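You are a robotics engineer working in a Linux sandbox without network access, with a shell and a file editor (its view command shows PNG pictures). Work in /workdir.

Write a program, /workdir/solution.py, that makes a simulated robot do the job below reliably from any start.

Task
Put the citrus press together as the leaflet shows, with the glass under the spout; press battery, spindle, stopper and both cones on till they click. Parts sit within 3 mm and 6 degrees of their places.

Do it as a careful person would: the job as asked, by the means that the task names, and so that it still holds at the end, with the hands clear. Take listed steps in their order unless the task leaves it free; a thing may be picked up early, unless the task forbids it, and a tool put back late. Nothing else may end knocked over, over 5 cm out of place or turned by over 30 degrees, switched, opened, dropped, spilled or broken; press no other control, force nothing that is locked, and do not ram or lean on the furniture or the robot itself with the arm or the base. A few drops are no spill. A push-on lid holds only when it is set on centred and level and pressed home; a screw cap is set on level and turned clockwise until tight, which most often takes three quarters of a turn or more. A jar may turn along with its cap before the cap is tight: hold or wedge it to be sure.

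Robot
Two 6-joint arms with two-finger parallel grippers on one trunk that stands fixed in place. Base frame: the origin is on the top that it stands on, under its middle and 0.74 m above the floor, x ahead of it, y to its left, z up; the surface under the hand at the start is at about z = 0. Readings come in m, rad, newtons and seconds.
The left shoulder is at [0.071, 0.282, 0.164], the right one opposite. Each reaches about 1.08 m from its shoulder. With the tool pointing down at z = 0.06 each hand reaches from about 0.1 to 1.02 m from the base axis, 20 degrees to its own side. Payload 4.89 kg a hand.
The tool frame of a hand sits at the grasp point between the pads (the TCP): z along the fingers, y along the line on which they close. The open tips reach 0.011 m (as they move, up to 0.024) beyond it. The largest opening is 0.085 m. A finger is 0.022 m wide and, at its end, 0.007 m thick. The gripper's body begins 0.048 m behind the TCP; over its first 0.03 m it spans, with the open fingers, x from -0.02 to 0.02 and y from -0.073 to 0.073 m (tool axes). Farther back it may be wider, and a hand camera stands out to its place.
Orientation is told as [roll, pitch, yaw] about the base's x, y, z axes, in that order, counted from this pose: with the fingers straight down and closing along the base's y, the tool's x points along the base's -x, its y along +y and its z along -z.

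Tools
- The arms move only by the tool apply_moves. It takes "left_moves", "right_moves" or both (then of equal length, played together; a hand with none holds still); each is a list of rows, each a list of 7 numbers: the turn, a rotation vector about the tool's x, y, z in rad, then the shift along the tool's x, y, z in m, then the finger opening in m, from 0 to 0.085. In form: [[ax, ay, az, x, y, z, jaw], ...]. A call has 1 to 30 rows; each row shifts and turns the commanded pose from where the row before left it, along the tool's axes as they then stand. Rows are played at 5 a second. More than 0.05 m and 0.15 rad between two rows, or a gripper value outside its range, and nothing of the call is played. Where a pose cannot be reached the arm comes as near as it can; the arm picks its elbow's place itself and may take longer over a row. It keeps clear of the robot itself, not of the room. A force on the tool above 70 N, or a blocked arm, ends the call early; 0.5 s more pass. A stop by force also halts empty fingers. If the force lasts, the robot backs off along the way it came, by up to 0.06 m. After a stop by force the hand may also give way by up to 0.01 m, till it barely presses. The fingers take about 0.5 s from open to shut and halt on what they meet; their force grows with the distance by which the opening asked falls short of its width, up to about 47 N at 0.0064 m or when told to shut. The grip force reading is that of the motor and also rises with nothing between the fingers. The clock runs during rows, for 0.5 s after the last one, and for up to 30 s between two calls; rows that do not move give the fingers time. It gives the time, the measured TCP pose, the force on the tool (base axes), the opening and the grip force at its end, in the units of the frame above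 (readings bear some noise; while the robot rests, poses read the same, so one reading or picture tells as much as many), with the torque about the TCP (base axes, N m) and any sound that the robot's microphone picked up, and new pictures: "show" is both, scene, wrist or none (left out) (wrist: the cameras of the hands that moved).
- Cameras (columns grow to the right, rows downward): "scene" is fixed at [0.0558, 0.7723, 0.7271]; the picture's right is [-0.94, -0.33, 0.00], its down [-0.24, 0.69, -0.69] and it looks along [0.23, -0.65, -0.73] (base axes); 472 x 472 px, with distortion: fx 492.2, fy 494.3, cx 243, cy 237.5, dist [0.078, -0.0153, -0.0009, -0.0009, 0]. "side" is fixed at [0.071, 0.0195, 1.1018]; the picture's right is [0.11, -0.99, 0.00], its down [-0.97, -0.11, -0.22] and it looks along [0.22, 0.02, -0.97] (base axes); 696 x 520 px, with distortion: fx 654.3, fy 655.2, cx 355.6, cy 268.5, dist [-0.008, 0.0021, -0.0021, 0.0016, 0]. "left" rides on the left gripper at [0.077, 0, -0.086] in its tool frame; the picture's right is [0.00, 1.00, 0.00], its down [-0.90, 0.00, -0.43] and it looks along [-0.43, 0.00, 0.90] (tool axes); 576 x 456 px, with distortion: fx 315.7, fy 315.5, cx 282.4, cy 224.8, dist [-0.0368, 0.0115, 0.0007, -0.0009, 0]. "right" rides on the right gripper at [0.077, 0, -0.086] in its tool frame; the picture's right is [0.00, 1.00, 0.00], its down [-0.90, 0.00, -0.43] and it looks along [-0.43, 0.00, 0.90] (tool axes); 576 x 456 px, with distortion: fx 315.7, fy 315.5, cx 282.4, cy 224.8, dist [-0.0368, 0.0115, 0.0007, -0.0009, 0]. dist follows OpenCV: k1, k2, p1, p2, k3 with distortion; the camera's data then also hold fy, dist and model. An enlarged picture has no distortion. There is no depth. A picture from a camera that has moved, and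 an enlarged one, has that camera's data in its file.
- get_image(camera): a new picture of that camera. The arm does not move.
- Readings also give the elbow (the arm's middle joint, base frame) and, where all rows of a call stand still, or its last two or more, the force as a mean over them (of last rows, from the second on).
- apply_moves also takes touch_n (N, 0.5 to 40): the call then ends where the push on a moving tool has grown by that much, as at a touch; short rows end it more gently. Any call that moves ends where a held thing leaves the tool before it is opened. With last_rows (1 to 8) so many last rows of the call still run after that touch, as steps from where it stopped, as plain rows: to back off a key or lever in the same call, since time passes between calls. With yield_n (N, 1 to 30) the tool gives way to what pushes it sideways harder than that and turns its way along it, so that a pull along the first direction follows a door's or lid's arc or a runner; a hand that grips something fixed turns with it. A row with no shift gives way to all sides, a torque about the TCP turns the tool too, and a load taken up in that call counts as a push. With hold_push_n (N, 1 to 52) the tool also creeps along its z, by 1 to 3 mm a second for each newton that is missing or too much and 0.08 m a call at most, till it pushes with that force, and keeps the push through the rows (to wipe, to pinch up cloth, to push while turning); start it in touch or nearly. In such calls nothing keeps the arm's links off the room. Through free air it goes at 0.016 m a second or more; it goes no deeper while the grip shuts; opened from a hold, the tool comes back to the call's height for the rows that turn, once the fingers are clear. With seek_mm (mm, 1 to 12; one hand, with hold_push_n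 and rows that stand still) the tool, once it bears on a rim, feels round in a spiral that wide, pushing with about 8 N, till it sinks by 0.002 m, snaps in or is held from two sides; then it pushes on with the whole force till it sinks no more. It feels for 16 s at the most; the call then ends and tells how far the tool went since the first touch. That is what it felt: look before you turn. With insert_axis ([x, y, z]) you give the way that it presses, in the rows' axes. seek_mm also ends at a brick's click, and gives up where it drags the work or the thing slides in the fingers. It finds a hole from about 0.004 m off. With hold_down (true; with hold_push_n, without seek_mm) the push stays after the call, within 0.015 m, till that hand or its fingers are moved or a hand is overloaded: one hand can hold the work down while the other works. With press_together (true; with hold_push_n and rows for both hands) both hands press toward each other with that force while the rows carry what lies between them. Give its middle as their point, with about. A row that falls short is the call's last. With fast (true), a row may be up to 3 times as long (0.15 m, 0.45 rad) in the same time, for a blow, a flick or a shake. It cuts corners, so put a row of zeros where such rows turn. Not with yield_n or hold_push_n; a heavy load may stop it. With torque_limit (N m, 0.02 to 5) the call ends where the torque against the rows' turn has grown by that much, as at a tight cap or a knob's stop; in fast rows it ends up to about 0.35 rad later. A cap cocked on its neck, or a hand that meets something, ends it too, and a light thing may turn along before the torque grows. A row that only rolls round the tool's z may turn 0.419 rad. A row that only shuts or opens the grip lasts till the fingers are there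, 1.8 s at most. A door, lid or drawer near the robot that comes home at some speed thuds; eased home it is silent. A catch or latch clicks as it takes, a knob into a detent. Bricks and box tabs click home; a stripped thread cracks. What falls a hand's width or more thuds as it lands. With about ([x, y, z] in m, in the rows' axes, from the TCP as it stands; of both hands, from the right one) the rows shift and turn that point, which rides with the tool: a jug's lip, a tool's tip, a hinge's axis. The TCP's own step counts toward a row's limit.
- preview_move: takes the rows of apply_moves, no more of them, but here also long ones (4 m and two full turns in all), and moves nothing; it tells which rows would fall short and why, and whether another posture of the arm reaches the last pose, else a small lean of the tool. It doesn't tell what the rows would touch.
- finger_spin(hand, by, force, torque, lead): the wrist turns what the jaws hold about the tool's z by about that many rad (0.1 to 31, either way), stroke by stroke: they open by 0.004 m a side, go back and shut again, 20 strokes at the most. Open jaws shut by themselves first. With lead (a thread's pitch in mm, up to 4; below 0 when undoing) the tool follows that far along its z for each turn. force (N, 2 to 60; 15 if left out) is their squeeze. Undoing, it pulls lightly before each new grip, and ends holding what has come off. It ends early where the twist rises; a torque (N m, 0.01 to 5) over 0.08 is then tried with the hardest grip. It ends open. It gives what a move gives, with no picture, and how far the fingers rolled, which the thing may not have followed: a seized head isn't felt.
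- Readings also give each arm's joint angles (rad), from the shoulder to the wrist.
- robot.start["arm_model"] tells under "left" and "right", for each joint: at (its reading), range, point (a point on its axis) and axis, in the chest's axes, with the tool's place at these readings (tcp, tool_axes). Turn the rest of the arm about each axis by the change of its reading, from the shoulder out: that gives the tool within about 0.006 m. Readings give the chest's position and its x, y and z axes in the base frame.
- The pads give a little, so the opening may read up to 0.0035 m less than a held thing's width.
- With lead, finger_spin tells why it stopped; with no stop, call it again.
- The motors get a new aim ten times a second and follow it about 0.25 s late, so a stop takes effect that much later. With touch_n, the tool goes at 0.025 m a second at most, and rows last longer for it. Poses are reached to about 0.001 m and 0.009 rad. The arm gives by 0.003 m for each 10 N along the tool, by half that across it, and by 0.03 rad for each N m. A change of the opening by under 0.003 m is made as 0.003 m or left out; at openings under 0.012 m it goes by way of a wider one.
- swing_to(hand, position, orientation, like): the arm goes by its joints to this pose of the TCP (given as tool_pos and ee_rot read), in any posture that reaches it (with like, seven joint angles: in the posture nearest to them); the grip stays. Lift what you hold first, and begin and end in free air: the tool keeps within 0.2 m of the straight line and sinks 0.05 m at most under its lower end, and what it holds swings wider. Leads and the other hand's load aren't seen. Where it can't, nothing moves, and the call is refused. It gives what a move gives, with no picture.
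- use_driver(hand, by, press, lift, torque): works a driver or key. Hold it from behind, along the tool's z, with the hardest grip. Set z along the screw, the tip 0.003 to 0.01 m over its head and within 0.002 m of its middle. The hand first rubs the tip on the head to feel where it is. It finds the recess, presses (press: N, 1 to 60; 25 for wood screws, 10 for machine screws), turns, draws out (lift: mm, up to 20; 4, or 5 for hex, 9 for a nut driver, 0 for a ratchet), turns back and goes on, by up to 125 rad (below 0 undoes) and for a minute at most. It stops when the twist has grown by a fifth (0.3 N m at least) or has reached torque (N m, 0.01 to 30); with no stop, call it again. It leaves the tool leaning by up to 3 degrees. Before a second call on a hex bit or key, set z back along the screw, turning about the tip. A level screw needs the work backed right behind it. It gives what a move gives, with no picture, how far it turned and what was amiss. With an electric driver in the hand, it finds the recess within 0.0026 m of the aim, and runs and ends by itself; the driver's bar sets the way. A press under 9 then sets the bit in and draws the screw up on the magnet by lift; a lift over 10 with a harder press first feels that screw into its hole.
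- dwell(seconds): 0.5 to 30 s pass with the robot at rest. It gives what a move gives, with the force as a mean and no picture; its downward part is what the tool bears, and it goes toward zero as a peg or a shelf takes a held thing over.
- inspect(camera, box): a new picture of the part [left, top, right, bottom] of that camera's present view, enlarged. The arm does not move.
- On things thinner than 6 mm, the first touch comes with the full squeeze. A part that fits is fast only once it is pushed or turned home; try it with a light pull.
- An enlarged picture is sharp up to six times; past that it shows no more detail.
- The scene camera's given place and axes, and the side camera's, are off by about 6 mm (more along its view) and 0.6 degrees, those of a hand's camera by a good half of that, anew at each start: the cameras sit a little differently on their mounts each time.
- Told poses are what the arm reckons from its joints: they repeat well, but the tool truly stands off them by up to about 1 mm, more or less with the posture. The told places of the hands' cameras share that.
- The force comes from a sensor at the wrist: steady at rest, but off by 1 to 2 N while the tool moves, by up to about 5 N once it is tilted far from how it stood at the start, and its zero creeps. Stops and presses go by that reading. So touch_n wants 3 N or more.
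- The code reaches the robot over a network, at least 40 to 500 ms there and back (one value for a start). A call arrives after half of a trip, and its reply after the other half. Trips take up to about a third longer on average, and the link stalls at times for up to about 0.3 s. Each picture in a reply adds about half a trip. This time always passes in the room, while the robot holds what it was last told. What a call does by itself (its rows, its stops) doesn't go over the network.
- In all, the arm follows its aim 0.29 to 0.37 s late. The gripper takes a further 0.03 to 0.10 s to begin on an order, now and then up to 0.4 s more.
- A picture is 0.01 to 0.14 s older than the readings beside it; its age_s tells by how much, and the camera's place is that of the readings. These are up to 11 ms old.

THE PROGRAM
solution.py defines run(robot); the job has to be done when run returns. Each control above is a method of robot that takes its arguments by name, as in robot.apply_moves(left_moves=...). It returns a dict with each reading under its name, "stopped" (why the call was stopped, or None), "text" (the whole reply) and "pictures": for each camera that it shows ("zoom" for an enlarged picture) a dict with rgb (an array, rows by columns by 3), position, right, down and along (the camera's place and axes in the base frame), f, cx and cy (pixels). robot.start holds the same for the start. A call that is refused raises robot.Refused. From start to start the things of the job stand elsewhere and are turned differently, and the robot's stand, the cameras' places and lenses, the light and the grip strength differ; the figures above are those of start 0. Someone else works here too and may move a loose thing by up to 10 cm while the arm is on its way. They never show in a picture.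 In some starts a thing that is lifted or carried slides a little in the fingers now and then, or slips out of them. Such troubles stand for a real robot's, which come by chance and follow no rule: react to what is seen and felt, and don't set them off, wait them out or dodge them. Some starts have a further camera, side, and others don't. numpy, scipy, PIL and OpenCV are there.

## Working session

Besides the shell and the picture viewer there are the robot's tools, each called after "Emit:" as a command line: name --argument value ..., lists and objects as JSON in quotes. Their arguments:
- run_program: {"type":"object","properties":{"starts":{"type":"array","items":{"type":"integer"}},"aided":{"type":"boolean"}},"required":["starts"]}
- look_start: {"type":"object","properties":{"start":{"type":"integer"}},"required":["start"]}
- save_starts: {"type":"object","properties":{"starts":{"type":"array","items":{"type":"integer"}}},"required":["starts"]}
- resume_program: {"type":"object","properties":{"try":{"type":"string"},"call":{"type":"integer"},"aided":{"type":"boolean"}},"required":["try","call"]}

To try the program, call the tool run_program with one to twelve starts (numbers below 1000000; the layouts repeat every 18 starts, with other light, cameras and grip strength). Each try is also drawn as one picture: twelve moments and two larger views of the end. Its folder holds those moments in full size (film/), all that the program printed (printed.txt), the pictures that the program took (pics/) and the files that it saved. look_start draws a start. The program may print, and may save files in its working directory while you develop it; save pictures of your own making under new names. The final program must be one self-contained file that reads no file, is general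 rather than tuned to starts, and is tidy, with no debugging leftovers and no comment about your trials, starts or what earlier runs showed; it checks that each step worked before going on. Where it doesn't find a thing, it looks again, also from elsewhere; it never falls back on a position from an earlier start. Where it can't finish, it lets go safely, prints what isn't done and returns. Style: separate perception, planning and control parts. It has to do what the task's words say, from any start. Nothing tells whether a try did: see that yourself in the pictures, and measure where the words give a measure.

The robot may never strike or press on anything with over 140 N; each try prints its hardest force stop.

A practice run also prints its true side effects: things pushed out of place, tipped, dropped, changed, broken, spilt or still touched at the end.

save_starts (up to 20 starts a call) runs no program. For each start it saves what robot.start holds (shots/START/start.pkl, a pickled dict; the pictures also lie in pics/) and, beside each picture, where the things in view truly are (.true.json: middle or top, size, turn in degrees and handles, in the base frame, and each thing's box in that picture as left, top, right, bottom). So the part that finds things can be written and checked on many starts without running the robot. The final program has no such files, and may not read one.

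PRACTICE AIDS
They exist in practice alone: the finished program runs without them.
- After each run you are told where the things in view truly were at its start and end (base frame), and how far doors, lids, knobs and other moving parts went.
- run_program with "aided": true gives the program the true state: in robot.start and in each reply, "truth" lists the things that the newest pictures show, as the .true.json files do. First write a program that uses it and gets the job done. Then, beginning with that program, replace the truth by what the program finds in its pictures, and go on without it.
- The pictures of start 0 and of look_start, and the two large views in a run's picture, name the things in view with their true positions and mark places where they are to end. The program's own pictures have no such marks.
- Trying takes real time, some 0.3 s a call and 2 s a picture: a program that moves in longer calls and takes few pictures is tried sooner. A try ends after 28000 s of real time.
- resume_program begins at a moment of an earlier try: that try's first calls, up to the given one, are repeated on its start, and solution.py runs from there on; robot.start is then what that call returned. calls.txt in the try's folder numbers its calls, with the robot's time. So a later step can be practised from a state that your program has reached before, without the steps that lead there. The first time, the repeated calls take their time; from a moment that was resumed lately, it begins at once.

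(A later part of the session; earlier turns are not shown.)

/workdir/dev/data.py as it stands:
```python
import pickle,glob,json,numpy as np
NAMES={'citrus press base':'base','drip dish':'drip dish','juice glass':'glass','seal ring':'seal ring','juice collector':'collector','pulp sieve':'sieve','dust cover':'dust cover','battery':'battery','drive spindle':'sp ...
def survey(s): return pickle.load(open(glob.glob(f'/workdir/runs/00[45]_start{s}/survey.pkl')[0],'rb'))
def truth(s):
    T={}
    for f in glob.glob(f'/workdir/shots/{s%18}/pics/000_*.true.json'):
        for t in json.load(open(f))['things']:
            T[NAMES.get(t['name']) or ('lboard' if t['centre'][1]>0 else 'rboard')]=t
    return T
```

```bash
cd /workdir && cat dev/s7_job.py dev/dev.py dev/load.py dev/x1.py dev/vm.py
```

```text
# ======================================================================================
# The job
# ======================================================================================

MOST_SETBACKS = 9                       # for one part


class Job:
    def __init__(self, robot):
        self.world = World()
        self.rig = Rig(robot, self.world)
        self.scout = Scout(self.rig, self.world)
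        self.done = []
        self.last_seen = None           # the arm that last had the part in view, and the part's place
        self.misses = 0                 # how often the part has failed to go in

    def grasp_planner(self, part):
        return GraspPlanner(self.rig.planner, part)

    # ---- taking a part

    def lose_sight(self, arm, part):
        self.last_seen = arm, self.world.loose.pop(part.name)[:3, 3]
        return Setback("it isn't where it was")

    def plan_closely(self, part):
        """Look at a loose part from nearby, with the hand that is to take it, and plan the transfer."""
        world = self.world
        transfer = self.grasp_planner(part).plan(world.loose[part.name])
        arm = self.rig.take_turn(transfer.hand if transfer else HANDS[int(world.loose[part.name][1, 3] < 0)])
        arm.jaw = JAW_MAX
        views = self.scout.examine(arm, part.shape, world.loose[part.name])
        found = settle(part, world.loose[part.name], views, world.hiders(part.shape))
        log("close look", found.score, where(found.pose), change(world.loose[part.name], found.pose))  # DEV
        snap(views, [(part.shape, found.pose)], part.name + " look")  # DEV
        if found.score < SURE:
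            raise self.lose_sight(arm, part)
        world.loose[part.name] = found.pose
        planner = self.grasp_planner(part)
        transfer = planner.plan(found.pose, [arm.hand]) or planner.plan(found.pose, [other_hand(arm.hand)])
        if transfer is None:
            raise Setback("there is no way to take it")
        log("plan", show_transfer(transfer))  # DEV
        return transfer

    def pick(self, part):
        world, transfer = self.world, self.plan_closely(part)
        arm, pose, grip = self.rig.take_turn(transfer.hand), world.loose[part.name], transfer.grip
        arm.jaw = transfer.opening
        self.rig.go(arm, backed(transfer.pick, APPROACH))
        view = arm.look(apply(pose, part.shape.points))
        check = fit(part.shape, pose, [view], freedom((1, 1, 0.3), (0, 0, 1)), world.hiders(part.shape))
        log("pre-grasp", check.score, change(pose, check.pose))  # DEV
        snap([view], [(part.shape, check.pose)], part.name + " pre")  # DEV
        if check.score < 0.7 * SURE:
            raise self.lose_sight(arm, part)
        grasp = check.pose @ inv(pose) @ transfer.pick
        if arm.feel(grasp) and gap(arm.pose, grasp)[0] > 3 * MM:
            arm.line(backed(grasp, APPROACH), 0.012)
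            raise Setback("the fingers met something")
        arm.set_jaw((grip.width - grip.squeeze) * MM)
        if not part.soft and not arm.grips(grip):
            arm.set_jaw(transfer.opening)
            arm.line(backed(grasp, APPROACH), 0.012)
            raise Setback("the fingers didn't close on it")
        planned, in_tool, shape = inv(transfer.pick) @ pose, inv(arm.pose) @ check.pose, part.shape
        in_tool = shifted(in_tool, (planned - in_tool)[1, 3] * Y)
        if part.soft:
            shape = Shape(Oval(shape.solids[0], arm.opening / MM / grip.width), tints=shape.tints)
            in_tool = in_tool @ frame(axes=rot((heading(in_tool[1, :3]) - np.pi / 2) * Z))
        arm.load = Load(part, shape, in_tool, transfer, planned)
        self.last_seen = arm, world.loose.pop(part.name)[:3, 3]
        stop = arm.line(shifted(arm.aim, LIFT * Z), 0.012)
        if stop:
            raise Setback(stop)

    # ---- bringing it on

    def bring(self, arm):
        """Take a held part to its seat or to a rest, by a new plan if the old one no longer holds."""
        load = arm.load
        if not load.as_planned:
            transfer = self.grasp_planner(load.part).onward(load, seat_allowed=self.misses % 3 < 2)
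            if transfer is None:
                self.put_back(arm)
                raise Setback("there is no way on with this grasp")
            log("new plan", show_transfer(transfer))  # DEV
            load.transfer, load.planned = transfer, load.in_tool
        try:
            self.insert(arm) if load.transfer.rest is None else self.put_down(arm)
        except Setback:
            load.planned = None
            self.last_seen = arm, apply(arm.pose, load.in_tool[:3, 3])
            raise

    def look_at_load(self, arm, *more):
        """A picture of the held part and of more points; it tells anew how the part lies in the fingers."""
        view = arm.look(np.concatenate([apply(arm.pose @ arm.load.in_tool, arm.load.shape.points), *more]))
        if arm.load is None:
            raise Setback("it is no longer in the hand")
        self.scout.follow_load(arm, view)
        return view

    def tool_for(self, arm, seat):
        """The tool pose, turned least from the present one, that has the held part in its seat."""
        part, held = arm.load.part, arm.pose @ arm.load.in_tool
        if part.turns_over and held[2, 2] < 0:
            held = held @ frame(part.height * Z, DOWN)
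        if part.symmetry:
            goal = min(alike_poses(part, seat), key=lambda pose: gap(pose, held)[1])
        else:
            goal = frame(seat[:3, 3], rot(turn_between(held[:3, 2], seat[:3, 2])) @ held[:3, :3])
        return goal @ inv(held) @ arm.pose

    def insert(self, arm):
        world, load, part = self.world, arm.load, arm.load.part
        high, hover, clear = way_in(part, world.base)
        self.rig.go(arm, raised(load.transfer.place, high))
        above, views = arm.aim, []
        try:
            for offset in (hover, clear):
                views.append(self.look_at_load(arm, apply(seat_pose(part, world.base), part.shape.points * [1, 1, 0]),
                                               apply(world.base, BASE.solids[2].corners())))
                loads = [(load.shape, view.tool @ load.in_tool) for view in views]
                seat = self.scout.seat(part, views, loads)
                snap(views[-1:], world.press() + loads[-1:], part.name + " hover")  # DEV
                if not load.as_planned:
                    raise Setback("it has slid in the fingers")
                goal = self.tool_for(arm, seat)
                if arm.feel(raised(goal, offset)):
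                    raise Setback("it met something on its way in")
            self.lower(arm, part, goal)
        except Setback:
            arm.line(shifted(arm.aim, max(above[2, 3] - arm.aim[2, 3] - 0.03, 0) * Z), 0.01)
            arm.line(above, 0.015)
            raise
        world.fitted[part.name] = inv(world.base) @ seat
        if part.clicks and arm.heard_click:
            self.done.append(part.name)
        self.let_go(arm)

    def lower(self, arm, part, goal):
        """From just over its seat, feel the held part in; press it if it is to click."""
        def height():
            return (arm.pose[2, 3] - goal[2, 3]) / MM

        arm.heard_click, caught = False, max(2.0, part.entry / 2)
        arm.feel(raised(goal, (part.entry + 0.3 if part.soft else -8) * MM * Z), 6, 3 * MM)
        log("touch at", (arm.pose - goal)[:3, 3] / MM, "force", arm.force)  # DEV
        if arm.load and not part.soft and height() > caught:
            arm.push_down(20 if part.clicks else 9, seek_mm=min(4 + 2 * self.misses, 8))
            log("seek at", (arm.pose - goal)[:3, 3] / MM, arm.heard_click)  # DEV
            if height() > caught and not arm.heard_click:
                self.misses += 1
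                raise Setback("it doesn't go in")
        for force in (15, 25, 34) if part.clicks else ():
            if arm.load and not arm.heard_click and height() > -3:
                arm.feel(shifted(arm.aim, -(height() + 5 + 0.35 * force) * MM * Z), force, 2 * MM)
                log("press", force, "at", (arm.pose - goal)[:3, 3] / MM, "force", arm.force, arm.heard_click)  # DEV
        if arm.load is None and not arm.heard_click:
            raise Setback("it is no longer in the hand")

    def let_go(self, arm):
        release = arm.load.transfer.grip.release if arm.load else arm.opening + 8 * MM
        arm.load = None
        arm.set_jaw(release)
        arm.line(backed(arm.aim, APPROACH), 0.012)

    def set_down(self, arm, goal):
        """Lower the held part from above to the tool pose goal, till it bears, and leave it there."""
        load = arm.load
        arm.line(raised(goal, 0.012 * Z), 0.015)
        arm.feel(raised(goal, -(1 if load.part.soft else 5) * MM * Z), 4, 2 * MM)
        log("down at", (arm.pose - goal)[:3, 3] / MM, "force", arm.force)  # DEV
        self.world.loose[load.part.name] = arm.pose @ load.in_tool
        self.misses += self.misses % 3 == 2
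        self.let_go(arm)

    def put_down(self, arm):
        load = arm.load
        self.rig.go(arm, raised(load.transfer.place, LIFT * Z))
        view = self.look_at_load(arm)
        snap([view], [(load.shape, view.tool @ load.in_tool)], load.part.name + " held")  # DEV
        if not load.as_planned:
            raise Setback("it has slid in the fingers")
        self.set_down(arm, self.tool_for(arm, load.transfer.rest))

    def put_back(self, arm):
        """Leave the held part where it was taken from."""
        pick = arm.load.transfer.pick
        self.rig.go(arm, raised(pick, LIFT * Z))
        self.set_down(arm, pick)

    # ---- making sure of it

    def press_home(self, part):
        """Press a part that stands in its seat with the shut fingertips. Tells whether it clicked."""
        pose = self.world.base @ self.world.fitted[part.name]
        plan = self.grasp_planner(part).pressing(apply(pose, part.height * Z))
        if plan is None:
            raise Setback("there is no way to press it")
        arm, tool = self.rig.take_turn(plan[0]), plan[1]
        arm.jaw = 0.0
        self.rig.go(arm, raised(tool, APPROACH * Z))
        arm.rest()
        arm.heard_click = False
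        if arm.feel(raised(tool, -0.012 * Z), 6, 3 * MM):
            for force in (32, 42, 52):
                if not arm.heard_click:
                    arm.push_down(force)
                    log("fingertips", force, "at", (arm.pose - tool)[:3, 3] / MM, arm.force, arm.heard_click)  # DEV
        arm.line(raised(tool, APPROACH * Z), 0.012)
        return arm.heard_click

    def secure(self, part):
        """See that a part that was left on the press sits right, or else have it taken off again."""
        world, arm = self.world, self.last_seen[0]
        arm = self.rig.take_turn(arm.hand)
        if not self.scout.check_fitted(arm, part):
            self.last_seen = arm, (world.base @ world.fitted.pop(part.name))[:3, 3]
            raise Setback("it isn't in its seat")
        aside, up, angle = misplacement(part, world.fitted[part.name])
        if part.clicks and aside < 3 * MM and up < part.entry * MM / 2 and angle < 8:
            if not self.press_home(part):
                raise Setback("it doesn't click")
        elif aside > 2.3 * MM or abs(up) > 3 * MM or angle > 4:
            world.loose[part.name] = world.base @ world.fitted.pop(part.name)
            raise Setback("it sits askew")
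        self.done.append(part.name)

    # ---- the order of things

    def find(self, part):
        arm, place = self.last_seen or (None, None)
        self.last_seen = None
        if arm is None or not self.scout.search(self.rig.take_turn(arm.hand), part, place):
            self.world.current = False
            raise Setback("it isn't to be seen")

    def step(self, part):
        if not self.world.current:
            self.scout.survey()
        elif self.rig.loaded:
            self.bring(self.rig.take_turn(self.rig.loaded.hand))
        elif part.name in self.world.fitted:
            self.secure(part)
        elif part.name in self.world.loose:
            self.pick(part)
        else:
            self.find(part)

    def assemble(self, part):
        """Bring one part on. Tells whether that worked."""
        log("=====", part.name)  # DEV
        setbacks = 0
        for _ in range(5 * MOST_SETBACKS):
            if part.name in self.done or setbacks > MOST_SETBACKS:
                break
            try:
                checkpoint(self)  # DEV
                self.step(part)
            except Setback as setback:
                print(f"{part.name}: {str(setback)[:90]}")
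                log("SETBACK", setback)  # DEV
                setbacks += 1
        self.last_seen, self.misses = None, 0
        return part.name in self.done

    def withdraw(self):
        """Leave the hands empty and clear of the press."""
        for arm in sorted(self.rig.arms.values(), key=lambda arm: arm.load is None):
            try:
                if arm.load:
                    self.put_back(arm)
                self.rig.park(arm)
            except Setback as setback:
                print(f"The {arm.hand} arm stays where it is: {setback}")


def run(robot):
    robot = Counting(robot)  # DEV
    job = Job(robot)
    restore(job)  # DEV
    job.rig.unfold()
    for part in PARTS:
        if not job.assemble(part):
            break
    job.withdraw()
    missing = [part.name for part in PARTS if part.name not in job.done]
    print("Not put on: " + ", ".join(missing) if missing else "The press is put together.")
    finish_dev(job)  # DEV


import pickle, os, time as _time
np.set_printoptions(precision=2, suppress=True, linewidth=170)
_LOG = open("log.txt", "w", buffering=1); _TR = open("trace.txt", "w", buffering=1); _N = [0, 0, 0.0]; _T0 = _time.time()
_KEPT = open("kept.pkl", "wb"); _CK = open("states.pkl", "wb"); _RESUME = None  # RESUME
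class Counting:
    def __init__(s, robot):
        s.robot = robot; s.start = robot.start; s.Refused = robot.Refused
        if _RESUME:
            s.saved = next(st for st in reversed(unpickle(_RESUME[0] + "/states.pkl")) if st["call"] == _RESUME[1])
            s.start = {**s.saved["start"], **{k: v for k, v in robot.start.items() if k != "pictures"}}; _N[1] = _RESUME[1]
            if "left_tool_pos" not in robot.start: s.start.update(s.saved["reply"])
    def __getattr__(s, k):
        def call(**a):
            r = getattr(s.robot, k)(**a); _N[1] += 1
            if "left_tool_pos" in r: s.reply = {k: v for k, v in r.items() if k.startswith(("left_", "right_"))}
            return r
        return call
def unpickle(f):
    out = []
    with open(f, "rb") as h:
        try:
            while True: out.append(pickle.load(h))
        except (EOFError, pickle.UnpicklingError): return out
def checkpoint(job):
    robot = job.rig.arms["left"].robot; arms = {}
    for h, a in job.rig.arms.items():
        l = a.load
        arms[h] = dict(mount=a.mount.pose, anchored=a.mount.anchored, jaw=a.jaw, aim=a.aim, load=l and dict(
            name=l.part.name, share=l.shape.solids[0].scale[1] if l.part.soft else None, in_tool=l.in_tool, planned=l.planned,
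            transfer={**l.transfer.__dict__, "grip": l.part.grips.index(l.transfer.grip)}))
    start = {k: v for k, v in robot.start.items() if k != "pictures"}
    start["pictures"] = {h: {**robot.start["pictures"][h], "rgb": np.zeros(robot.start["pictures"][h]["rgb"].shape[:2] + (0,))} for h in HANDS}
    pickle.dump(dict(call=_N[1], start=start, reply=getattr(robot, "reply", {}), world=job.world.__dict__, arms=arms, done=job.done, surveys=job.scout.surveys,
                     last=job.last_seen and (job.last_seen[0].hand, job.last_seen[1])), _CK); _CK.flush(); log("@")
def restore(job):
    if not _RESUME: return
    st = job.rig.arms["left"].robot.saved; job.world.__dict__.update(st["world"]); job.done = st["done"]; job.scout.surveys = st["surveys"]
    job.last_seen = st["last"] and (job.rig.arms[st["last"][0]], st["last"][1]); job.rig.unfold = lambda: None
    for h, d in st["arms"].items():
        a = job.rig.arms[h]; a.mount.pose, a.mount.anchored, a.jaw, a.aim = d["mount"], d["anchored"], d["jaw"], d["aim"]; l = d["load"]
        if l:
            p = PART[l["name"]]; shape = Shape(Oval(p.shape.solids[0], l["share"]), tints=p.shape.tints) if l["share"] else p.shape
            a.load = Load(p, shape, l["in_tool"], Transfer(**{**l["transfer"], "grip": p.grips[l["transfer"]["grip"]]}), l["planned"])
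    if len(_RESUME) > 2:
        globals()["PARTS"] = PARTS[:[p.name for p in PARTS].index(_RESUME[2]) + 1]
def log(*a):
    print("%4d %5.0f" % (_N[1], _N[2]), *["%.2f" % x if isinstance(x, (float, np.floating)) else x for x in a], file=_LOG)
def trace(arm, rows, options, reply):
    _N[2] = reply["time"]
    extra = {k: v for k, v in reply.items() if not k.startswith(("left", "right", "chest", "stopped ")) and k not in ("text", "pictures", "time") and v is not None}
    if "stopped" in extra: extra["stopped"] = extra["stopped"].replace("the force on the tool changed by as much as was asked; the commanded pose now lies on the row's line, as far along as the tool got", "touch")
    print(_N[1], arm.hand, len(rows), {k: v for k, v in options.items() if k != "insert_axis"}, "jaw %.1f open %.1f grip %.0f" % (arm.jaw / MM, arm.opening / MM, reply[arm.hand + "_grip_force"]),
          "pos", arm.pose[:3, 3] / MM, "err", (arm.pose - arm.aim)[:3, 3] / MM, "F", arm.force, extra or "", file=_TR)
def where(p): return "%s tilt %.1f yaw %.1f" % ((p[:3, 3] / MM).round(1), np.degrees(angle_between(p[:3, 2], Z)), np.degrees(heading(p[:3, 0])))
def change(a, b): return "d%s r%s" % (((b - a)[:3, 3] / MM).round(1), np.degrees(rotvec(b[:3, :3] @ a[:3, :3].T)).round(1))
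def show_transfer(t): return "%s %.1f w%d open %.0f tilt %.0f/%.0f %s" % (t.hand, t.cost, t.grip.width, t.opening / MM, np.degrees(np.arccos(min(1, -t.pick[2, 2]))), np.degrees(np.arccos(min(1, -t.place[2, 2]))), "seat" if t.rest is None else "rest " + where(t.rest))
def keep(views, label, things=()):
    pickle.dump(dict(label=label, call=_N[1], things=[(next((p.name for p in PART.values() if p.shape is s), "base" if s is BASE else "?"), T) for s, T in things],
                     views=[dict(png=cv2.imencode(".png", v.rgb)[1], f=v.focal, c=v.centre, mount=v.mount.pose, tool=v.tool, open=cv2.imencode(".png", v.open_area)[1]) for v in views]), _KEPT); _KEPT.flush()
def snap(views, things, label):
    keep(views, label, things)
    for v in views:
        im = v.rgb.copy(); im[v.open_area == 0] = im[v.open_area == 0] * 0.8 + [30, 0, 30]
        for sh, T in things:
            for p in v.outline(sh, T, max(0.0012, sh.radius / 35), [t for t in things if t[0] is not sh]).pixels:
                cv2.circle(im, (int(p[0] * 8), int(p[1] * 8)), 6, (0, 255, 0), -1, cv2.LINE_AA, 3)
        _N[0] += 1; cv2.imwrite("v%03d_%d_%s.jpg" % (_N[0], _N[1], label.replace(" ", "_")), im[::-1, ::-1, ::-1])
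def finish_dev(job):
    log("real time", _time.time() - _T0)
import sys,types,pickle,time
def load(*files):
    m=types.ModuleType('sol');sys.modules['sol']=m
    for f in files: exec(compile(open('/workdir/dev/'+f).read(),f,'exec'),m.__dict__)
    return m
import glob,os
M=load(*[os.path.basename(f) for f in sorted(glob.glob('/workdir/dev/s[1-9]*_*.py'))])
globals().update({k:v for k,v in M.__dict__.items() if not k.startswith('__')})
from data import *
np.set_printoptions(precision=2,suppress=True,linewidth=170)
def survey_views(s):
    mounts={h:Mount() for h in HANDS};V=[];out=pickle.load(open('/workdir/dev/mounts.pkl','rb'))
    for d in survey(s): v=View(d['p'],mounts[d['h']],d['T'],[(finger_shape(d['jaw']),d['T'])]);v.h=d['h'];V.append(v)
    for h in HANDS: mounts[h].pose=CAMERA_MOUNT@out[s,h,'tool',0][0]
    return V
M.log=M.snap=M.keep=M.change=M.where=M.show_transfer=lambda *a,**k:None
def draw(v,things,col=(0,255,0),im=None):
    im=v.rgb.copy() if im is None else im
    for sh,T in things:
        for p in v.outline(sh,T,max(0.0015,sh.radius/40)).pixels: cv2.circle(im,(int(p[0]*8),int(p[1]*8)),5,col,-1,cv2.LINE_AA,3)
    return im
ORDER=['small cone','large cone','battery','seal ring','stopper','collector','sieve','drip dish','dust cover','S','spindle','glass']
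def survey_world(s,fresh=False):
    f=f'/tmp/world{s}.pkl'
    w=World()
    if os.path.exists(f) and not fresh: w.__dict__.update(pickle.load(open(f,'rb')));return w
    V=survey_views(s);w.base=find_base(V).pose
    known=w.press();w.boards=find_boards(V,known);w.leaflet=find_leaflet(V,known);known.append((LEAFLET,w.leaflet))
    for n in ORDER:
        if n=='S': w.sockets=find_sockets(V,known,w.boards);known+=[(SOCKET,p) for p in w.sockets];continue
        w.loose[n]=find_part(PART[n],V,known).pose;known.append((PART[n].shape,w.loose[n]))
    w.right_end=min(-0.58,min(b[1,3] for b in w.boards)-0.36)
    pickle.dump(w.__dict__,open(f,'wb'));return w
def start_of(s): return pickle.load(open(f'/workdir/shots/{s%18}/start.pkl','rb'))
def unpickle(f):
    out=[]
    with open(f,'rb') as h:
        try:
            while True: out.append(pickle.load(h))
        except (EOFError,pickle.UnpicklingError): return out
def rundir(run): return sorted(glob.glob(f'/workdir/runs/*{run}*'))[0]
def kept(run,label='',calls=(0,9999)):
    K=[k for k in unpickle(rundir(run)+'/kept.pkl') if label in k['label'] and calls[0]<=k['call']<=calls[1]]
    for k in K:
        V=[]
        for d in k['views']:
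            m=Mount();m.pose=d['mount']
            V.append(View(dict(rgb=cv2.imdecode(d['png'],1),f=d['f'],cx=d['c'][0],cy=d['c'][1]),m,d['tool'],[]));V[-1].open_area=cv2.imdecode(d['open'],0)
        k['views']=V
    return K
def state(run,call):
    st=[s for s in unpickle(rundir(run)+'/states.pkl') if s['call']<=call][-1];w=World();w.__dict__.update(st['world']);return w,Planner(w,st['start']),st
def where(p): return "%s tilt %.1f yaw %.1f" % (p[:3, 3] / MM, np.degrees(angle_between(p[:3, 2], Z)), np.degrees(heading(p[:3, 0])))
def show(ims,cols=2,f='/tmp/m.png'):
    ims=[i[::-1,::-1] for i in ims]
    while len(ims)%cols: ims.append(0*ims[0])
    cv2.imwrite(f,np.vstack([np.hstack(ims[i:i+cols]) for i in range(0,len(ims),cols)])[...,::-1])

def run(robot):
    robot = Counting(robot); job = Job(robot); restore(job); w = job.world; part = PART["drip dish"]
    t = job.plan_closely(part); arm = job.rig.take_turn(t.hand); arm.jaw = t.opening
    job.rig.go(arm, backed(t.pick, APPROACH)); arm.rest()
    r = robot.preview_move(left_moves=[[0, 0, 0, 0, 0, 0.009, 0.081]] * 5)
    print({k: v for k, v in r.items() if k != "pictures"})
    print(arm.joints, job.rig.arms["right"].joints, t.pick)
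# vm.py RUN first last | RUN n n n ... : montage of debug pictures
import sys,glob,os
from PIL import Image,ImageDraw
import numpy as np
d=glob.glob(f'/workdir/runs/*{sys.argv[1]}*')[-1];fs=sorted(glob.glob(d+'/v*.jpg'));sel=[]
for a in sys.argv[2:]:
    if a[0].isdigit():
        lo,hi=(a.split('-')*2)[:2];sel+=[f for f in fs if int(lo)<=int(os.path.basename(f)[1:4])<=int(hi)]
    else: sel+=[f for f in fs if a in os.path.basename(f)]
n=len(sel);cols=min(n,2) if n<=4 else 3 if n<=9 else 4 if n<=16 else 5;w=576 if cols<3 else 1500//cols;h=w*456//576
M=Image.new('RGB',(w*cols,h*((n+cols-1)//cols)))
for k,f in enumerate(sel):
    a=np.asarray(Image.open(f))/255.;im=Image.fromarray((255*a**0.8).astype(np.uint8));im.thumbnail((w,h));ImageDraw.Draw(im).text((3,3),os.path.basename(f)[:-4],fill=(255,255,0));M.paste(im,(k%cols*w,k//cols*h))
M.save('/tmp/m.png')
```

```bash
cd /workdir && cat dev/s3_perception.py
```

```text
# ======================================================================================
# Perception: pictures of the hand cameras, and shapes fitted to their edges
# ======================================================================================

def ramp(values, start, end):
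    return np.clip((values - start) / (end - start), 0, 1)


# How much a pixel is of a colour, from its log brightness and its log red and log blue over green.
TINTS = {
    "red": lambda light, r, b: ramp(r + b, 0.15, 0.55),
    "yellow": lambda light, r, b: ramp(b, -0.5, -0.75) * ramp(r + 0.31 * b, 0.06, -0.06),
    "orange": lambda light, r, b: ramp(b, -0.5, -0.7) * ramp(r + 0.31 * b, -0.06, 0.06),
    "blue": lambda light, r, b: ramp(b - r, 0.36, 0.56),
    "dark": lambda light, r, b: ramp(light - np.median(light), 0.3, -0.3) * ramp(b - r, 0.56, 0.36),
    "plain": lambda light, r, b: ramp(b - r, -0.34, -0.16),
}
VIVID = ("red", "yellow", "orange", "blue")


def sample(image, pixels):
    """The image's values at an array of pixel places."""
    flat = np.float32(pixels).reshape(-1, pixels.shape[-2], 2)
    values = cv2.remap(image, flat, None, cv2.INTER_LINEAR, borderMode=cv2.BORDER_REPLICATE)
    return values.reshape(*pixels.shape[:-1], *image.shape[2:])


def edge_energy(tensor, normals):
    """From a structure tensor: the squared contrast across an edge with this normal, and along it."""
    nx, ny = normals[..., 0], normals[..., 1]
    across = tensor[..., 0] * nx * nx + 2 * tensor[..., 1] * nx * ny + tensor[..., 2] * ny * ny
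    return across, tensor[..., 0] + tensor[..., 2] - across


class Mount:
    """How a hand's camera truly sits on the tool."""

    def __init__(self):
        self.pose = CAMERA_MOUNT
        self.anchored = False

    def anchor(self, view):
        """Shift the camera so that it sees the open fingers' pads where they are."""
        axes = view.pose[:3, :3]
        starts = [Fit(shifted(view.tool, along * MM * axes[:, 2]), 0) for along in (0, -7, 7)]
        found = best_fit(PAD_EDGES, starts, [view], freedom((3, 3, 4), (0.3, 0.3, 0.3), axes))
        log("pads", found.score, change(frame(), inv(view.tool) @ found.pose))  # DEV
        if found.score > 0.65:
            self.pose, self.anchored = inv(found.pose) @ view.pose, True

    def align(self, views):
        """Turn the camera about the pads so that the rays to matching features meet."""
        finder, matcher = cv2.SIFT_create(2500, contrastThreshold=0.012), cv2.BFMatcher()
        features = []
        for view in views:
            points, codes = finder.detectAndCompute(cv2.cvtColor(view.rgb, cv2.COLOR_RGB2GRAY), view.open_area)
            if len(points) > 10:
                pixels = np.array([point.pt for point in points]) - 0.25
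                features.append((view, np.c_[(pixels - view.centre) / view.focal, np.ones(len(pixels))], codes))

        def meet(mount, a, b, rays_a, rays_b):
            a, b = a.tool @ mount, b.tool @ mount
            rays_a, rays_b = rays_a @ a[:3, :3].T, rays_b @ b[:3, :3].T
            sides = np.stack([rays_a, -rays_b, unit(np.cross(rays_a, rays_b))], 2)
            lengths = np.linalg.inv(sides) @ (b[:3, 3] - a[:3, 3])
            return lengths[:, 2] / MM, a[:3, 3] + rays_a * lengths[:, :1]

        pairs = []
        for k, (a, rays_a, codes_a) in enumerate(features):
            for b, rays_b, codes_b in features[:k]:
                found = [m for m, n in matcher.knnMatch(codes_a, codes_b, 2) if m.distance < 0.75 * n.distance]
                if len(found) >= 6 and gap(a.tool, b.tool)[0] > 0.03:
                    first, second = rays_a[[m.queryIdx for m in found]], rays_b[[m.trainIdx for m in found]]
                    misses, places = meet(self.pose, a, b, first, second)
                    keep = np.flatnonzero((np.abs(misses) < 12) & (np.abs(places[:, 2] - 0.05) < 0.08))[:80]
                    pairs.append((a, b, first[keep], second[keep]))
        if sum(len(pair[2]) for pair in pairs) < 30:
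            return

        def mount(v):
            play = 0.1 * MM if self.anchored else 3 * MM
            return shifted(turned(self.pose, v[3:] * 0.006, PAD_EDGES.middle), v[:3] * play)

        def misfit(v):
            return np.concatenate([meet(mount(v), *pair)[0] for pair in pairs] + [0.3 * v])

        rough = least_squares(misfit, np.zeros(6), loss="soft_l1", f_scale=1.0)
        fine = least_squares(misfit, rough.x, loss="cauchy", f_scale=0.4)
        log("align", len(fine.fun), np.median(np.abs(fine.fun)), change(CAMERA_MOUNT, mount(fine.x)))  # DEV
        self.pose = mount(fine.x)


@dataclass
class Outline:
    """Where a shape's edges should lie in a picture."""
    places: np.ndarray
    pixels: np.ndarray
    normals: np.ndarray         # outward, in the picture
    outward: np.ndarray         # the same directions in space
    grain: np.ndarray           # the size of a pixel there
    owners: np.ndarray


class View:
    """An undistorted picture of a hand's camera. masked: what rides with the tool and hides the view."""

    BINS = 8

    def __init__(self, picture, mount, tool, masked):
        self.rgb, self.mount = np.ascontiguousarray(picture["rgb"]), mount
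        self.focal, self.centre = picture["f"], np.array([picture["cx"], picture["cy"]])
        self.size = np.array(self.rgb.shape[1::-1])
        self.tool, self.masked = tool, masked
        self.tint_maps = {}

    @property
    def pose(self):
        return self.tool @ self.mount.pose

    def project(self, points):
        local = apply(inv(self.pose), points)
        depth = np.maximum(local[..., 2:], 0.01)
        return local[..., :2] / depth * self.focal + self.centre, depth[..., 0]

    def index(self, pixels):
        """Where pixels lie in a flattened picture; those outside go to its border."""
        columns, rows = (np.clip(pixels[..., k] + 0.5, 0, self.size[k] - 1).astype(np.int32) for k in (0, 1))
        return rows * int(self.size[0]) + columns

    def shows(self, pixels):
        """Which pixels are in the picture and not on the fingers."""
        return self.open_area.ravel()[self.index(pixels)] > 0

    def covered_by(self, things):
        """The pixels that these shapes, taken solid by solid as convex, may cover."""
        mask = np.zeros(self.rgb.shape[:2], np.uint8)
        for shape, pose in things:
            for solid in shape.solids:
                pixels = np.clip(self.project(apply(pose, solid.corners()))[0], -1e4, 1e4)
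                cv2.fillConvexPoly(mask, cv2.convexHull(pixels.astype(np.int32)), 255)
        return mask

    @cached_property
    def open_area(self):
        return np.pad(255 - self.covered_by(self.masked)[4:-4, 4:-4], 4)

    def unexplained(self, known):
        """The open part of the picture that none of the known things covers."""
        return (self.open_area > 0) & (cv2.dilate(self.covered_by(known), None, iterations=2) == 0)

    @cached_property
    def tensor(self):
        tone = cv2.GaussianBlur(np.log(np.float32(self.rgb) + 25), (0, 0), 0.7)
        light = tone.mean(2, keepdims=True)
        tone = np.concatenate([light, 1.2 * (tone - light)], 2)
        dx, dy = (cv2.Scharr(tone, -1, *order, scale=1 / 32) for order in ((1, 0), (0, 1)))
        tensor = np.stack([(dx * dx).sum(2), (dx * dy).sum(2), (dy * dy).sum(2)], 2)
        return tensor / (4 * np.median(tensor[..., 0] + tensor[..., 2]) + 2e-5)

    @cached_property
    def responses(self):
        """For each direction of the normal, how plainly an edge runs within a few pixels."""
        tensor, layers = cv2.GaussianBlur(self.tensor, (0, 0), 1.0), []
        for angle in np.arange(self.BINS) * np.pi / self.BINS:
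            across, along = edge_energy(tensor, np.float32([math.cos(angle), math.sin(angle)]))
            layer = np.maximum(across - 2 * along, 0) / (across + along + 1)
            layers.append(cv2.GaussianBlur(cv2.dilate(layer, np.ones((3, 3))), (0, 0), 1.0))
        return np.uint8(255 * np.array(layers))

    @cached_property
    def colours(self):
        tone = np.log(cv2.GaussianBlur(np.float32(self.rgb), (0, 0), 1.0) + 6)
        return tone.mean(2), tone[..., 0] - tone[..., 1], tone[..., 2] - tone[..., 1]

    def tint(self, name):
        if name not in self.tint_maps:
            self.tint_maps[name] = np.float32(TINTS[name](*self.colours))
        return self.tint_maps[name]

    def outline(self, shape, pose, spacing, hiders=()):
        eye = self.pose[:3, 3]
        places, tangents, normals, owners = shape.outline(apply(inv(pose), eye), spacing)
        places, tangents, normals = apply(pose, places), tangents @ pose[:3, :3].T, normals @ pose[:3, :3].T
        pixels, depth = self.project(places)
        keep = self.shows(pixels)
        for other, at in hiders:
            rays, centre = unit(eye - places), apply(at, other.middle) - places
            near = np.flatnonzero(keep & (np.linalg.norm(np.cross(rays, centre), axis=1) < other.radius))
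            if len(near):
                lifted = places[near] + 1.0 * MM * rays[near] + 0.3 * MM * normals[near]
                keep[near] = ~other.hides(apply(inv(at), lifted), apply(inv(at), eye))
        outward = unit(np.cross(tangents, places - eye))
        outward *= np.where((outward * normals).sum(1) < 0, -1, 1)[:, None]
        across = unit(self.project(places + 0.1 * MM * outward)[0] - pixels)
        return Outline(*(a[keep] for a in (places, pixels, across, outward, depth / self.focal, owners)))

    def colour_match(self, shape, outline, pixels, offset):
        """How well the colours on both sides of edges at pixels (..., outline points, 2) suit the shape."""
        match = np.ones(pixels.shape[:-1], np.float32)
        steps = outline.normals * np.maximum(offset / outline.grain, 2.5)[:, None]
        for owner, name in enumerate(shape.tints):
            own = outline.owners == owner
            if own.any():
                inner, outer = (sample(self.tint(name), pixels[..., own, :] + s * steps[own]) for s in (-1, 1))
                match[..., own] = 0.1 + 0.9 * np.maximum(inner - 0.6 * outer, 0)
        return match

    def edges_near(self, shape, outline, reach, most=6):
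        """The strongest edges across each outline point: their offsets outward, and their strengths."""
        steps = np.arange(-1 - math.ceil(reach / outline.grain.min() / 0.7), 0)
        steps = 0.7 * np.r_[steps, 0, -steps[::-1]]
        pixels = outline.pixels + steps[:, None, None] * outline.normals
        sideways = 1.5 * outline.normals[:, ::-1] * [1, -1]
        tensor = sum(sample(self.tensor, pixels + s * sideways) for s in (-1, 0, 1)) / 3
        across, along = edge_energy(tensor, outline.normals)
        before, here, after = np.sqrt(np.maximum([across[:-2], across[1:-1], across[2:]], 0))
        strength = (np.maximum(across - 2 * along, 0) / (across + along + 1))[1:-1]
        strength *= (here >= before) & (here > after) & self.shows(pixels[1:-1])
        strength *= self.colour_match(shape, outline, pixels[1:-1], MM + 3 * shape.flutes)
        offsets = steps[1:-1, None] + 0.35 * (before - after) / np.minimum(before - 2 * here + after, -1e-6)
        best = np.argsort(-strength, axis=0)[:most]
        return (np.take_along_axis(offsets, best, 0) * outline.grain).T, np.take_along_axis(strength, best, 0).T


@dataclass
class Fit:
    pose: np.ndarray
    score: float                # the share of the outline that lies on edges
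    count: int = 0              # how many outline points were in view


def freedom(shift, turn, axes=np.eye(3)):
    """How far a pose may be off (one sigma) along and about these axes, as columns of twists."""
    twists = np.zeros((6, 6))
    twists[:3, :3], twists[3:, 3:] = axes * np.array(shift) * MM, axes * np.radians(turn)
    return twists[:, np.abs(twists).sum(0) > 0]


def fit(shape, start, views, twists, hiders=()):
    """The pose near start at which the shape's outline lies best on the edges of the views."""
    middle = apply(start, shape.middle)
    spacing = np.clip(shape.radius / 14, 1 * MM, 8 * MM)
    sway = (np.linalg.norm(twists[:3], axis=0) + shape.radius * np.linalg.norm(twists[3:], axis=0)).max()
    free = twists.shape[1]
    state = np.zeros(free + 2 * len(views))     # the pose, then a slight shift of each picture
    random = np.random.default_rng(0)
    score, count = 0.0, 0

    def posed():
        twist = twists @ state[:free]
        return shifted(turned(start, twist[3:], middle), twist[:3])

    for reach, scatter in ((min(2 * sway, 16 * MM), 0.9), (min(sway, 5 * MM), 0.25), (1.5 * MM, 0)):
        pose, reach, blocks = posed(), max(reach, 1.5 * MM), []
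        for k, view in enumerate(views):
            outline = view.outline(shape, pose, spacing, hiders)
            if len(outline.places) > 5:
                slopes = np.zeros((len(outline.places), len(state)))
                levers = np.cross(outline.places - apply(pose, shape.middle), outline.outward)
                slopes[:, :free] = np.c_[outline.outward, levers] @ twists
                here = slopes @ state
                slopes[:, free + 2 * k:free + 2 * k + 2] = outline.normals * 0.2 * MM * (len(views) > 1)
                offsets, strengths = view.edges_near(shape, outline, reach + 2 * outline.grain.max())
                blocks.append((slopes, offsets + here[:, None], strengths, outline.grain))
        if not blocks:
            return Fit(start, 0.0)
        slopes, offsets, strengths, grain = (np.float32(np.concatenate(a)) for a in zip(*blocks))
        states = np.tile(state, (24 if scatter else 1, 1))
        states[1:, :free] += scatter * random.normal(size=(len(states) - 1, free))
        for tolerance in np.geomspace(max(reach / 6, 0.5 * MM), 0.3 * MM, 8):
            sigma = np.hypot(math.hypot(tolerance, shape.flutes), 0.7 * grain)
            misses = offsets - np.float32(states @ slopes.T)[..., None]
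            votes = strengths * np.exp(-0.5 * (misses / sigma[:, None]) ** 2)
            total = votes.sum(2)
            weights = 0.3 * total / (total + 0.15) / sigma ** 2
            pull = weights * (votes * misses).sum(2) / (total + 1e-9)
            normal = (slopes.T * weights[:, None]) @ slopes + np.eye(len(state))
            states += np.linalg.solve(normal, (pull @ slopes - states)[..., None])[..., 0]
        support = votes.max(2).sum(1)
        best = np.argmax(support - 0.5 * (states ** 2).sum(1))
        state, score, count = states[best], support[best] / len(slopes), len(slopes)
    return Fit(posed(), float(score), count)


def refit(shape, start, views, tight, loose, hiders=()):
    """Fit a shape that has most likely stayed near start, but may have moved."""
    near, far = (fit(shape, start, views, twists, hiders) for twists in (tight, loose))
    return fit(shape, far.pose, views, tight, hiders) if far.score > 1.2 * near.score + 0.02 else near


def sweep(shape, poses, views, reach, step=3 * MM, masks=None):
    """Slide each pose over the table by up to reach. Returns the best of each, the best first.

    masks: for each view, the pixels that count.
    """
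    ticks = np.arange(-reach, reach + step / 2, step)
    shifts = np.stack([*np.meshgrid(ticks, ticks), np.zeros((len(ticks),) * 2)], 2).reshape(-1, 3)
    spacing, found = np.clip(shape.radius / 7, 2 * MM, 20 * MM), []
    for pose in poses:
        total, count, most = np.zeros(len(shifts)), np.zeros(len(shifts)), 1
        for view, mask in zip(views, masks or [view.open_area > 0 for view in views]):
            pixel, depth = view.project(apply(pose, shape.middle))
            if (np.abs(pixel - view.size / 2) > view.size / 2 + 0.5 * shape.radius / depth * view.focal).any():
                continue
            outline = view.outline(shape, pose, spacing)
            if len(outline.places) < 6:
                continue
            local = (np.float32(apply(inv(view.pose), outline.places)).T[:, None]
                     + np.float32(shifts @ view.pose[:3, :3]).T[..., None])
            pixels = np.moveaxis(local[:2] * (view.focal / local[2]) + np.float32(view.centre)[:, None, None], 0, 2)
            index = view.index(pixels)
            bins = np.round(np.arctan2(*outline.normals.T[::-1]) / np.pi * View.BINS).astype(int) % View.BINS
            counts = mask.ravel()[index]
            values = view.responses.ravel()[index + bins * mask.size] * counts
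            if shape.tints:
                values = values * view.colour_match(shape, outline, pixels, 2.5 * MM)
            total, count, most = total + values.sum(1) / 255, count + counts.sum(1), max(most, len(bins))
        scores = total / (count + most + 10)
        found.append(Fit(shifted(pose, shifts[scores.argmax()]), scores.max()))
    return sorted(found, key=lambda f: -f.score)


def distinct(fits, shape, apart, most):
    """The best fits that lie apart from each other."""
    kept = []
    for one in sorted(fits, key=lambda f: -f.score):
        middle = apply(one.pose, shape.middle)
        if len(kept) < most and all(np.linalg.norm(middle - apply(k.pose, shape.middle)) > apart for k in kept):
            kept.append(one)
    return kept


def grid(area, step):
    """Places on the table that cover area = (x from, x to, y from, y to)."""
    xs, ys = (np.arange(a + step / 2, b + step / 2, step) for a, b in (area[:2], area[2:]))
    return np.stack([*np.meshgrid(xs, ys, indexing="ij"), np.zeros((len(xs), len(ys)))], 2)


def peaks(views, layers, area, height, size, most):
    """The places at a height where the views agree that their layers are high over a patch of this size."""
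    step = 3 * MM
    places = grid(area, step) + height * Z
    total, count = np.zeros(places.shape[:2]), np.zeros(places.shape[:2])
    for view, layer in zip(views, layers):
        pixels = view.project(places)[0]
        shown = view.shows(pixels)
        total += np.sqrt(cv2.GaussianBlur(sample(layer, pixels) * shown, (0, 0), size / 3 / step)) * shown
        count += shown
    level = cv2.GaussianBlur(total / (count + 0.7), (0, 0), 1.5)
    tops = (level == cv2.dilate(level, np.ones((11, 11)))) & (level > max(0.4 * level.max(), 0.03))
    return list(places[tops][np.argsort(-level[tops])][:most])


def resting(shape, axes, place, floor):
    """The pose with these axes that is centred over place and has its lowest point on the floor."""
    origin = place - axes[:, 2] * shape.middle[2]
    return frame([*origin[:2], floor - (shape.points @ axes[2]).min()], axes)


def rest_axes(part, tilts, step):
    """The ways a part can lie on a level top with its axis at these tilts, every step degrees round."""
    found = []
    for tilt in tilts:
        upright = tilt in (0, 180)
        span = 360 if not upright else 360 // part.symmetry if part.symmetry else 1
        found += [Rotation.from_euler("yz", [tilt, yaw], degrees=True).as_matrix() for yaw in range(0, span, step)]
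    return found


TABLE = (0.07, 0.58, -0.66, 0.62)       # where things may stand: x from, x to, y from, y to
LEVEL = freedom((3, 3, 2), (0, 0, 5))
ASKEW = freedom((3, 3, 3), (9, 9, 7))
SURE = 0.27                             # the least score at which a fit is believed


def around(place, reach):
    return (max(place[0] - reach, TABLE[0]), min(place[0] + reach, TABLE[1]), place[1] - reach, place[1] + reach)


def scan(shape, views, area, floor, yaws=(0,), most=4, tile=0.088, masks=None):
    """The likeliest poses of an upright shape anywhere in the area."""
    poses = [resting(shape, rot(math.radians(yaw) * Z), place, floor)
             for place in grid(area, tile).reshape(-1, 3) for yaw in yaws]
    return distinct(sweep(shape, poses, views, tile / 2, 4 * MM, masks), shape, shape.radius / 2, most)


def best_fit(shape, starts, views, twists, hiders=()):
    fits = [fit(shape, start.pose, views, twists, hiders) for start in starts]
    return max(fits, key=lambda f: f.score, default=Fit(frame(), 0.0))


def find_base(views, area=TABLE):
    body = Shape(*BASE.solids[1:4])
    poses = [rough.pose @ frame(axes=rot(yaw * Z))
             for rough in scan(body, views, area, body.low[2], most=2) for yaw in np.radians(range(0, 360, 10))]
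    return best_fit(BASE, sweep(BASE, poses, views, 3 * MM)[:3], views, LEVEL)


def find_boards(views, known):
    starts = scan(BOARD, views, (0.22, 0.44, -0.52, 0.5), 0, yaws=(-9, -3, 3, 9), tile=0.11)
    fits = distinct([fit(BOARD, s.pose, views, LEVEL, known) for s in starts], BOARD, 0.25, 2)
    return [f.pose for f in fits if f.score > SURE]


def find_sockets(views, known, boards):
    masks = [view.unexplained(known) for view in views]
    starts = [start for board in boards
              for start in scan(SOCKET, views, around(board[:3, 3], 0.13), BOARD_TOP, masks=masks)]
    fits = distinct([fit(SOCKET, s.pose, views, LEVEL, known) for s in starts], SOCKET, 0.03, 2)
    return [f.pose for f in fits if f.score > SURE]


def find_leaflet(views, known):
    poses = [frame(place, rot(math.radians(yaw) * Z)) @ LEAFLET_UPRIGHT
             for place in grid((0.41, 0.62, -0.3, 0.3), 0.1).reshape(-1, 3) for yaw in (-8, -4, 0, 4, 8)]
    found = best_fit(LEAFLET, sweep(LEAFLET, poses, views, 0.05, 4 * MM)[:4], views, LEVEL, known)
    return found.pose if found.score > SURE else None


def settle(part, start, views, hiders=()):
    """Fit a loose part closely; it is taken to lie level unless a tilt fits clearly better."""
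    askew = fit(part.shape, start, views, ASKEW, hiders)
    up = askew.pose[2, :3]
    options = [axes[2] for axes in rest_axes(part, part.rests + part.stopovers + (180,), 360)]
    if part.symmetry == 2:
        options += [option * [-1, -1, 1] for option in options]
    elif not part.symmetry:
        options = [[*(unit(up[:2]) * math.hypot(*option[:2])), option[2]] for option in options]
    nearest = max(options, key=lambda option: up @ option)
    levelled = turned(askew.pose, turn_between(askew.pose[:3, :3] @ nearest, Z), apply(askew.pose, part.shape.middle))
    level = fit(part.shape, levelled, views, LEVEL, hiders)
    return askew if askew.score > 1.08 * level.score else level


def find_part(part, views, known, area=TABLE, floor=6 * MM):
    """The best guess at a loose part that lies on a floor in the area. known: the other things there."""
    shape, masks = part.shape, None
    if shape.tints:
        layers = [view.tint(shape.tints[0]) * (view.covered_by([k for k in known if k[0] is LEAFLET]) == 0)
                  for view in views]
    else:
        masks = [view.unexplained(known if floor < BOARD_TOP else []) for view in views]
        layers = [np.float32(view.responses.max(0) / 255) ** 3 * mask for view, mask in zip(views, masks)]
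    places = peaks(views, layers, area, floor + min(part.height / 2, 12 * MM), 0.02, 3 if shape.tints else 8)
    if not shape.tints and part.rests[0] == 0:
        places = [f.pose[:3, 3] for f in scan(shape, views, area, floor, masks=masks)] + places

    def plausible(pose):
        middles = [view.index(view.project(apply(pose, shape.middle))[0]) for view in views]
        in_the_open = masks is None or any(mask.flat[middle] for mask, middle in zip(masks, middles))
        return in_the_open and abs(apply(pose, shape.points)[:, 2].min() - floor) < 11 * MM

    best = Fit(frame(), 0.0)
    for tilts, step, tried in ((part.rests, 15, places[:4 if part.rests[0] == 0 else None]),
                               (part.upsets + (15, 22), 30, places)):
        starts = []
        for place in tried:
            for tilt in tilts:
                poses = [resting(shape, axes, place, floor) for axes in rest_axes(part, [tilt], step)]
                starts += sweep(shape, poses, views, 15 * MM if step == 15 else 33 * MM, masks=masks)[:2]
        starts = sorted((f for f in starts if plausible(f.pose)), key=lambda f: -f.score)
        for start in starts[:5]:
            if start.score > 0.6 * starts[0].score:
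                found = settle(part, start.pose, views, known)
                if found.score > best.score and plausible(found.pose):
                    best = found
        if best.score > 1.25 * SURE:
            break
    return best


def misplacement(part, pose):
    """How far a part at a pose in the base's frame is off its seat: sideways, upward, and by what angle."""
    if part.turns_over and pose[2, 2] < 0:
        pose = pose @ frame(part.height * Z, DOWN)
    offset = apply(pose, part.height / 2 * Z) - part.height / 2 * Z - np.array(part.seat) * MM
    span = 2 * np.pi / max(part.symmetry, 1)
    twist = abs((heading(pose[:3, 0]) + span / 2) % span - span / 2) if part.symmetry else 0.0
    return math.hypot(*offset[:2]), offset[2], math.degrees(math.hypot(angle_between(pose[:3, 2], Z), twist))
```

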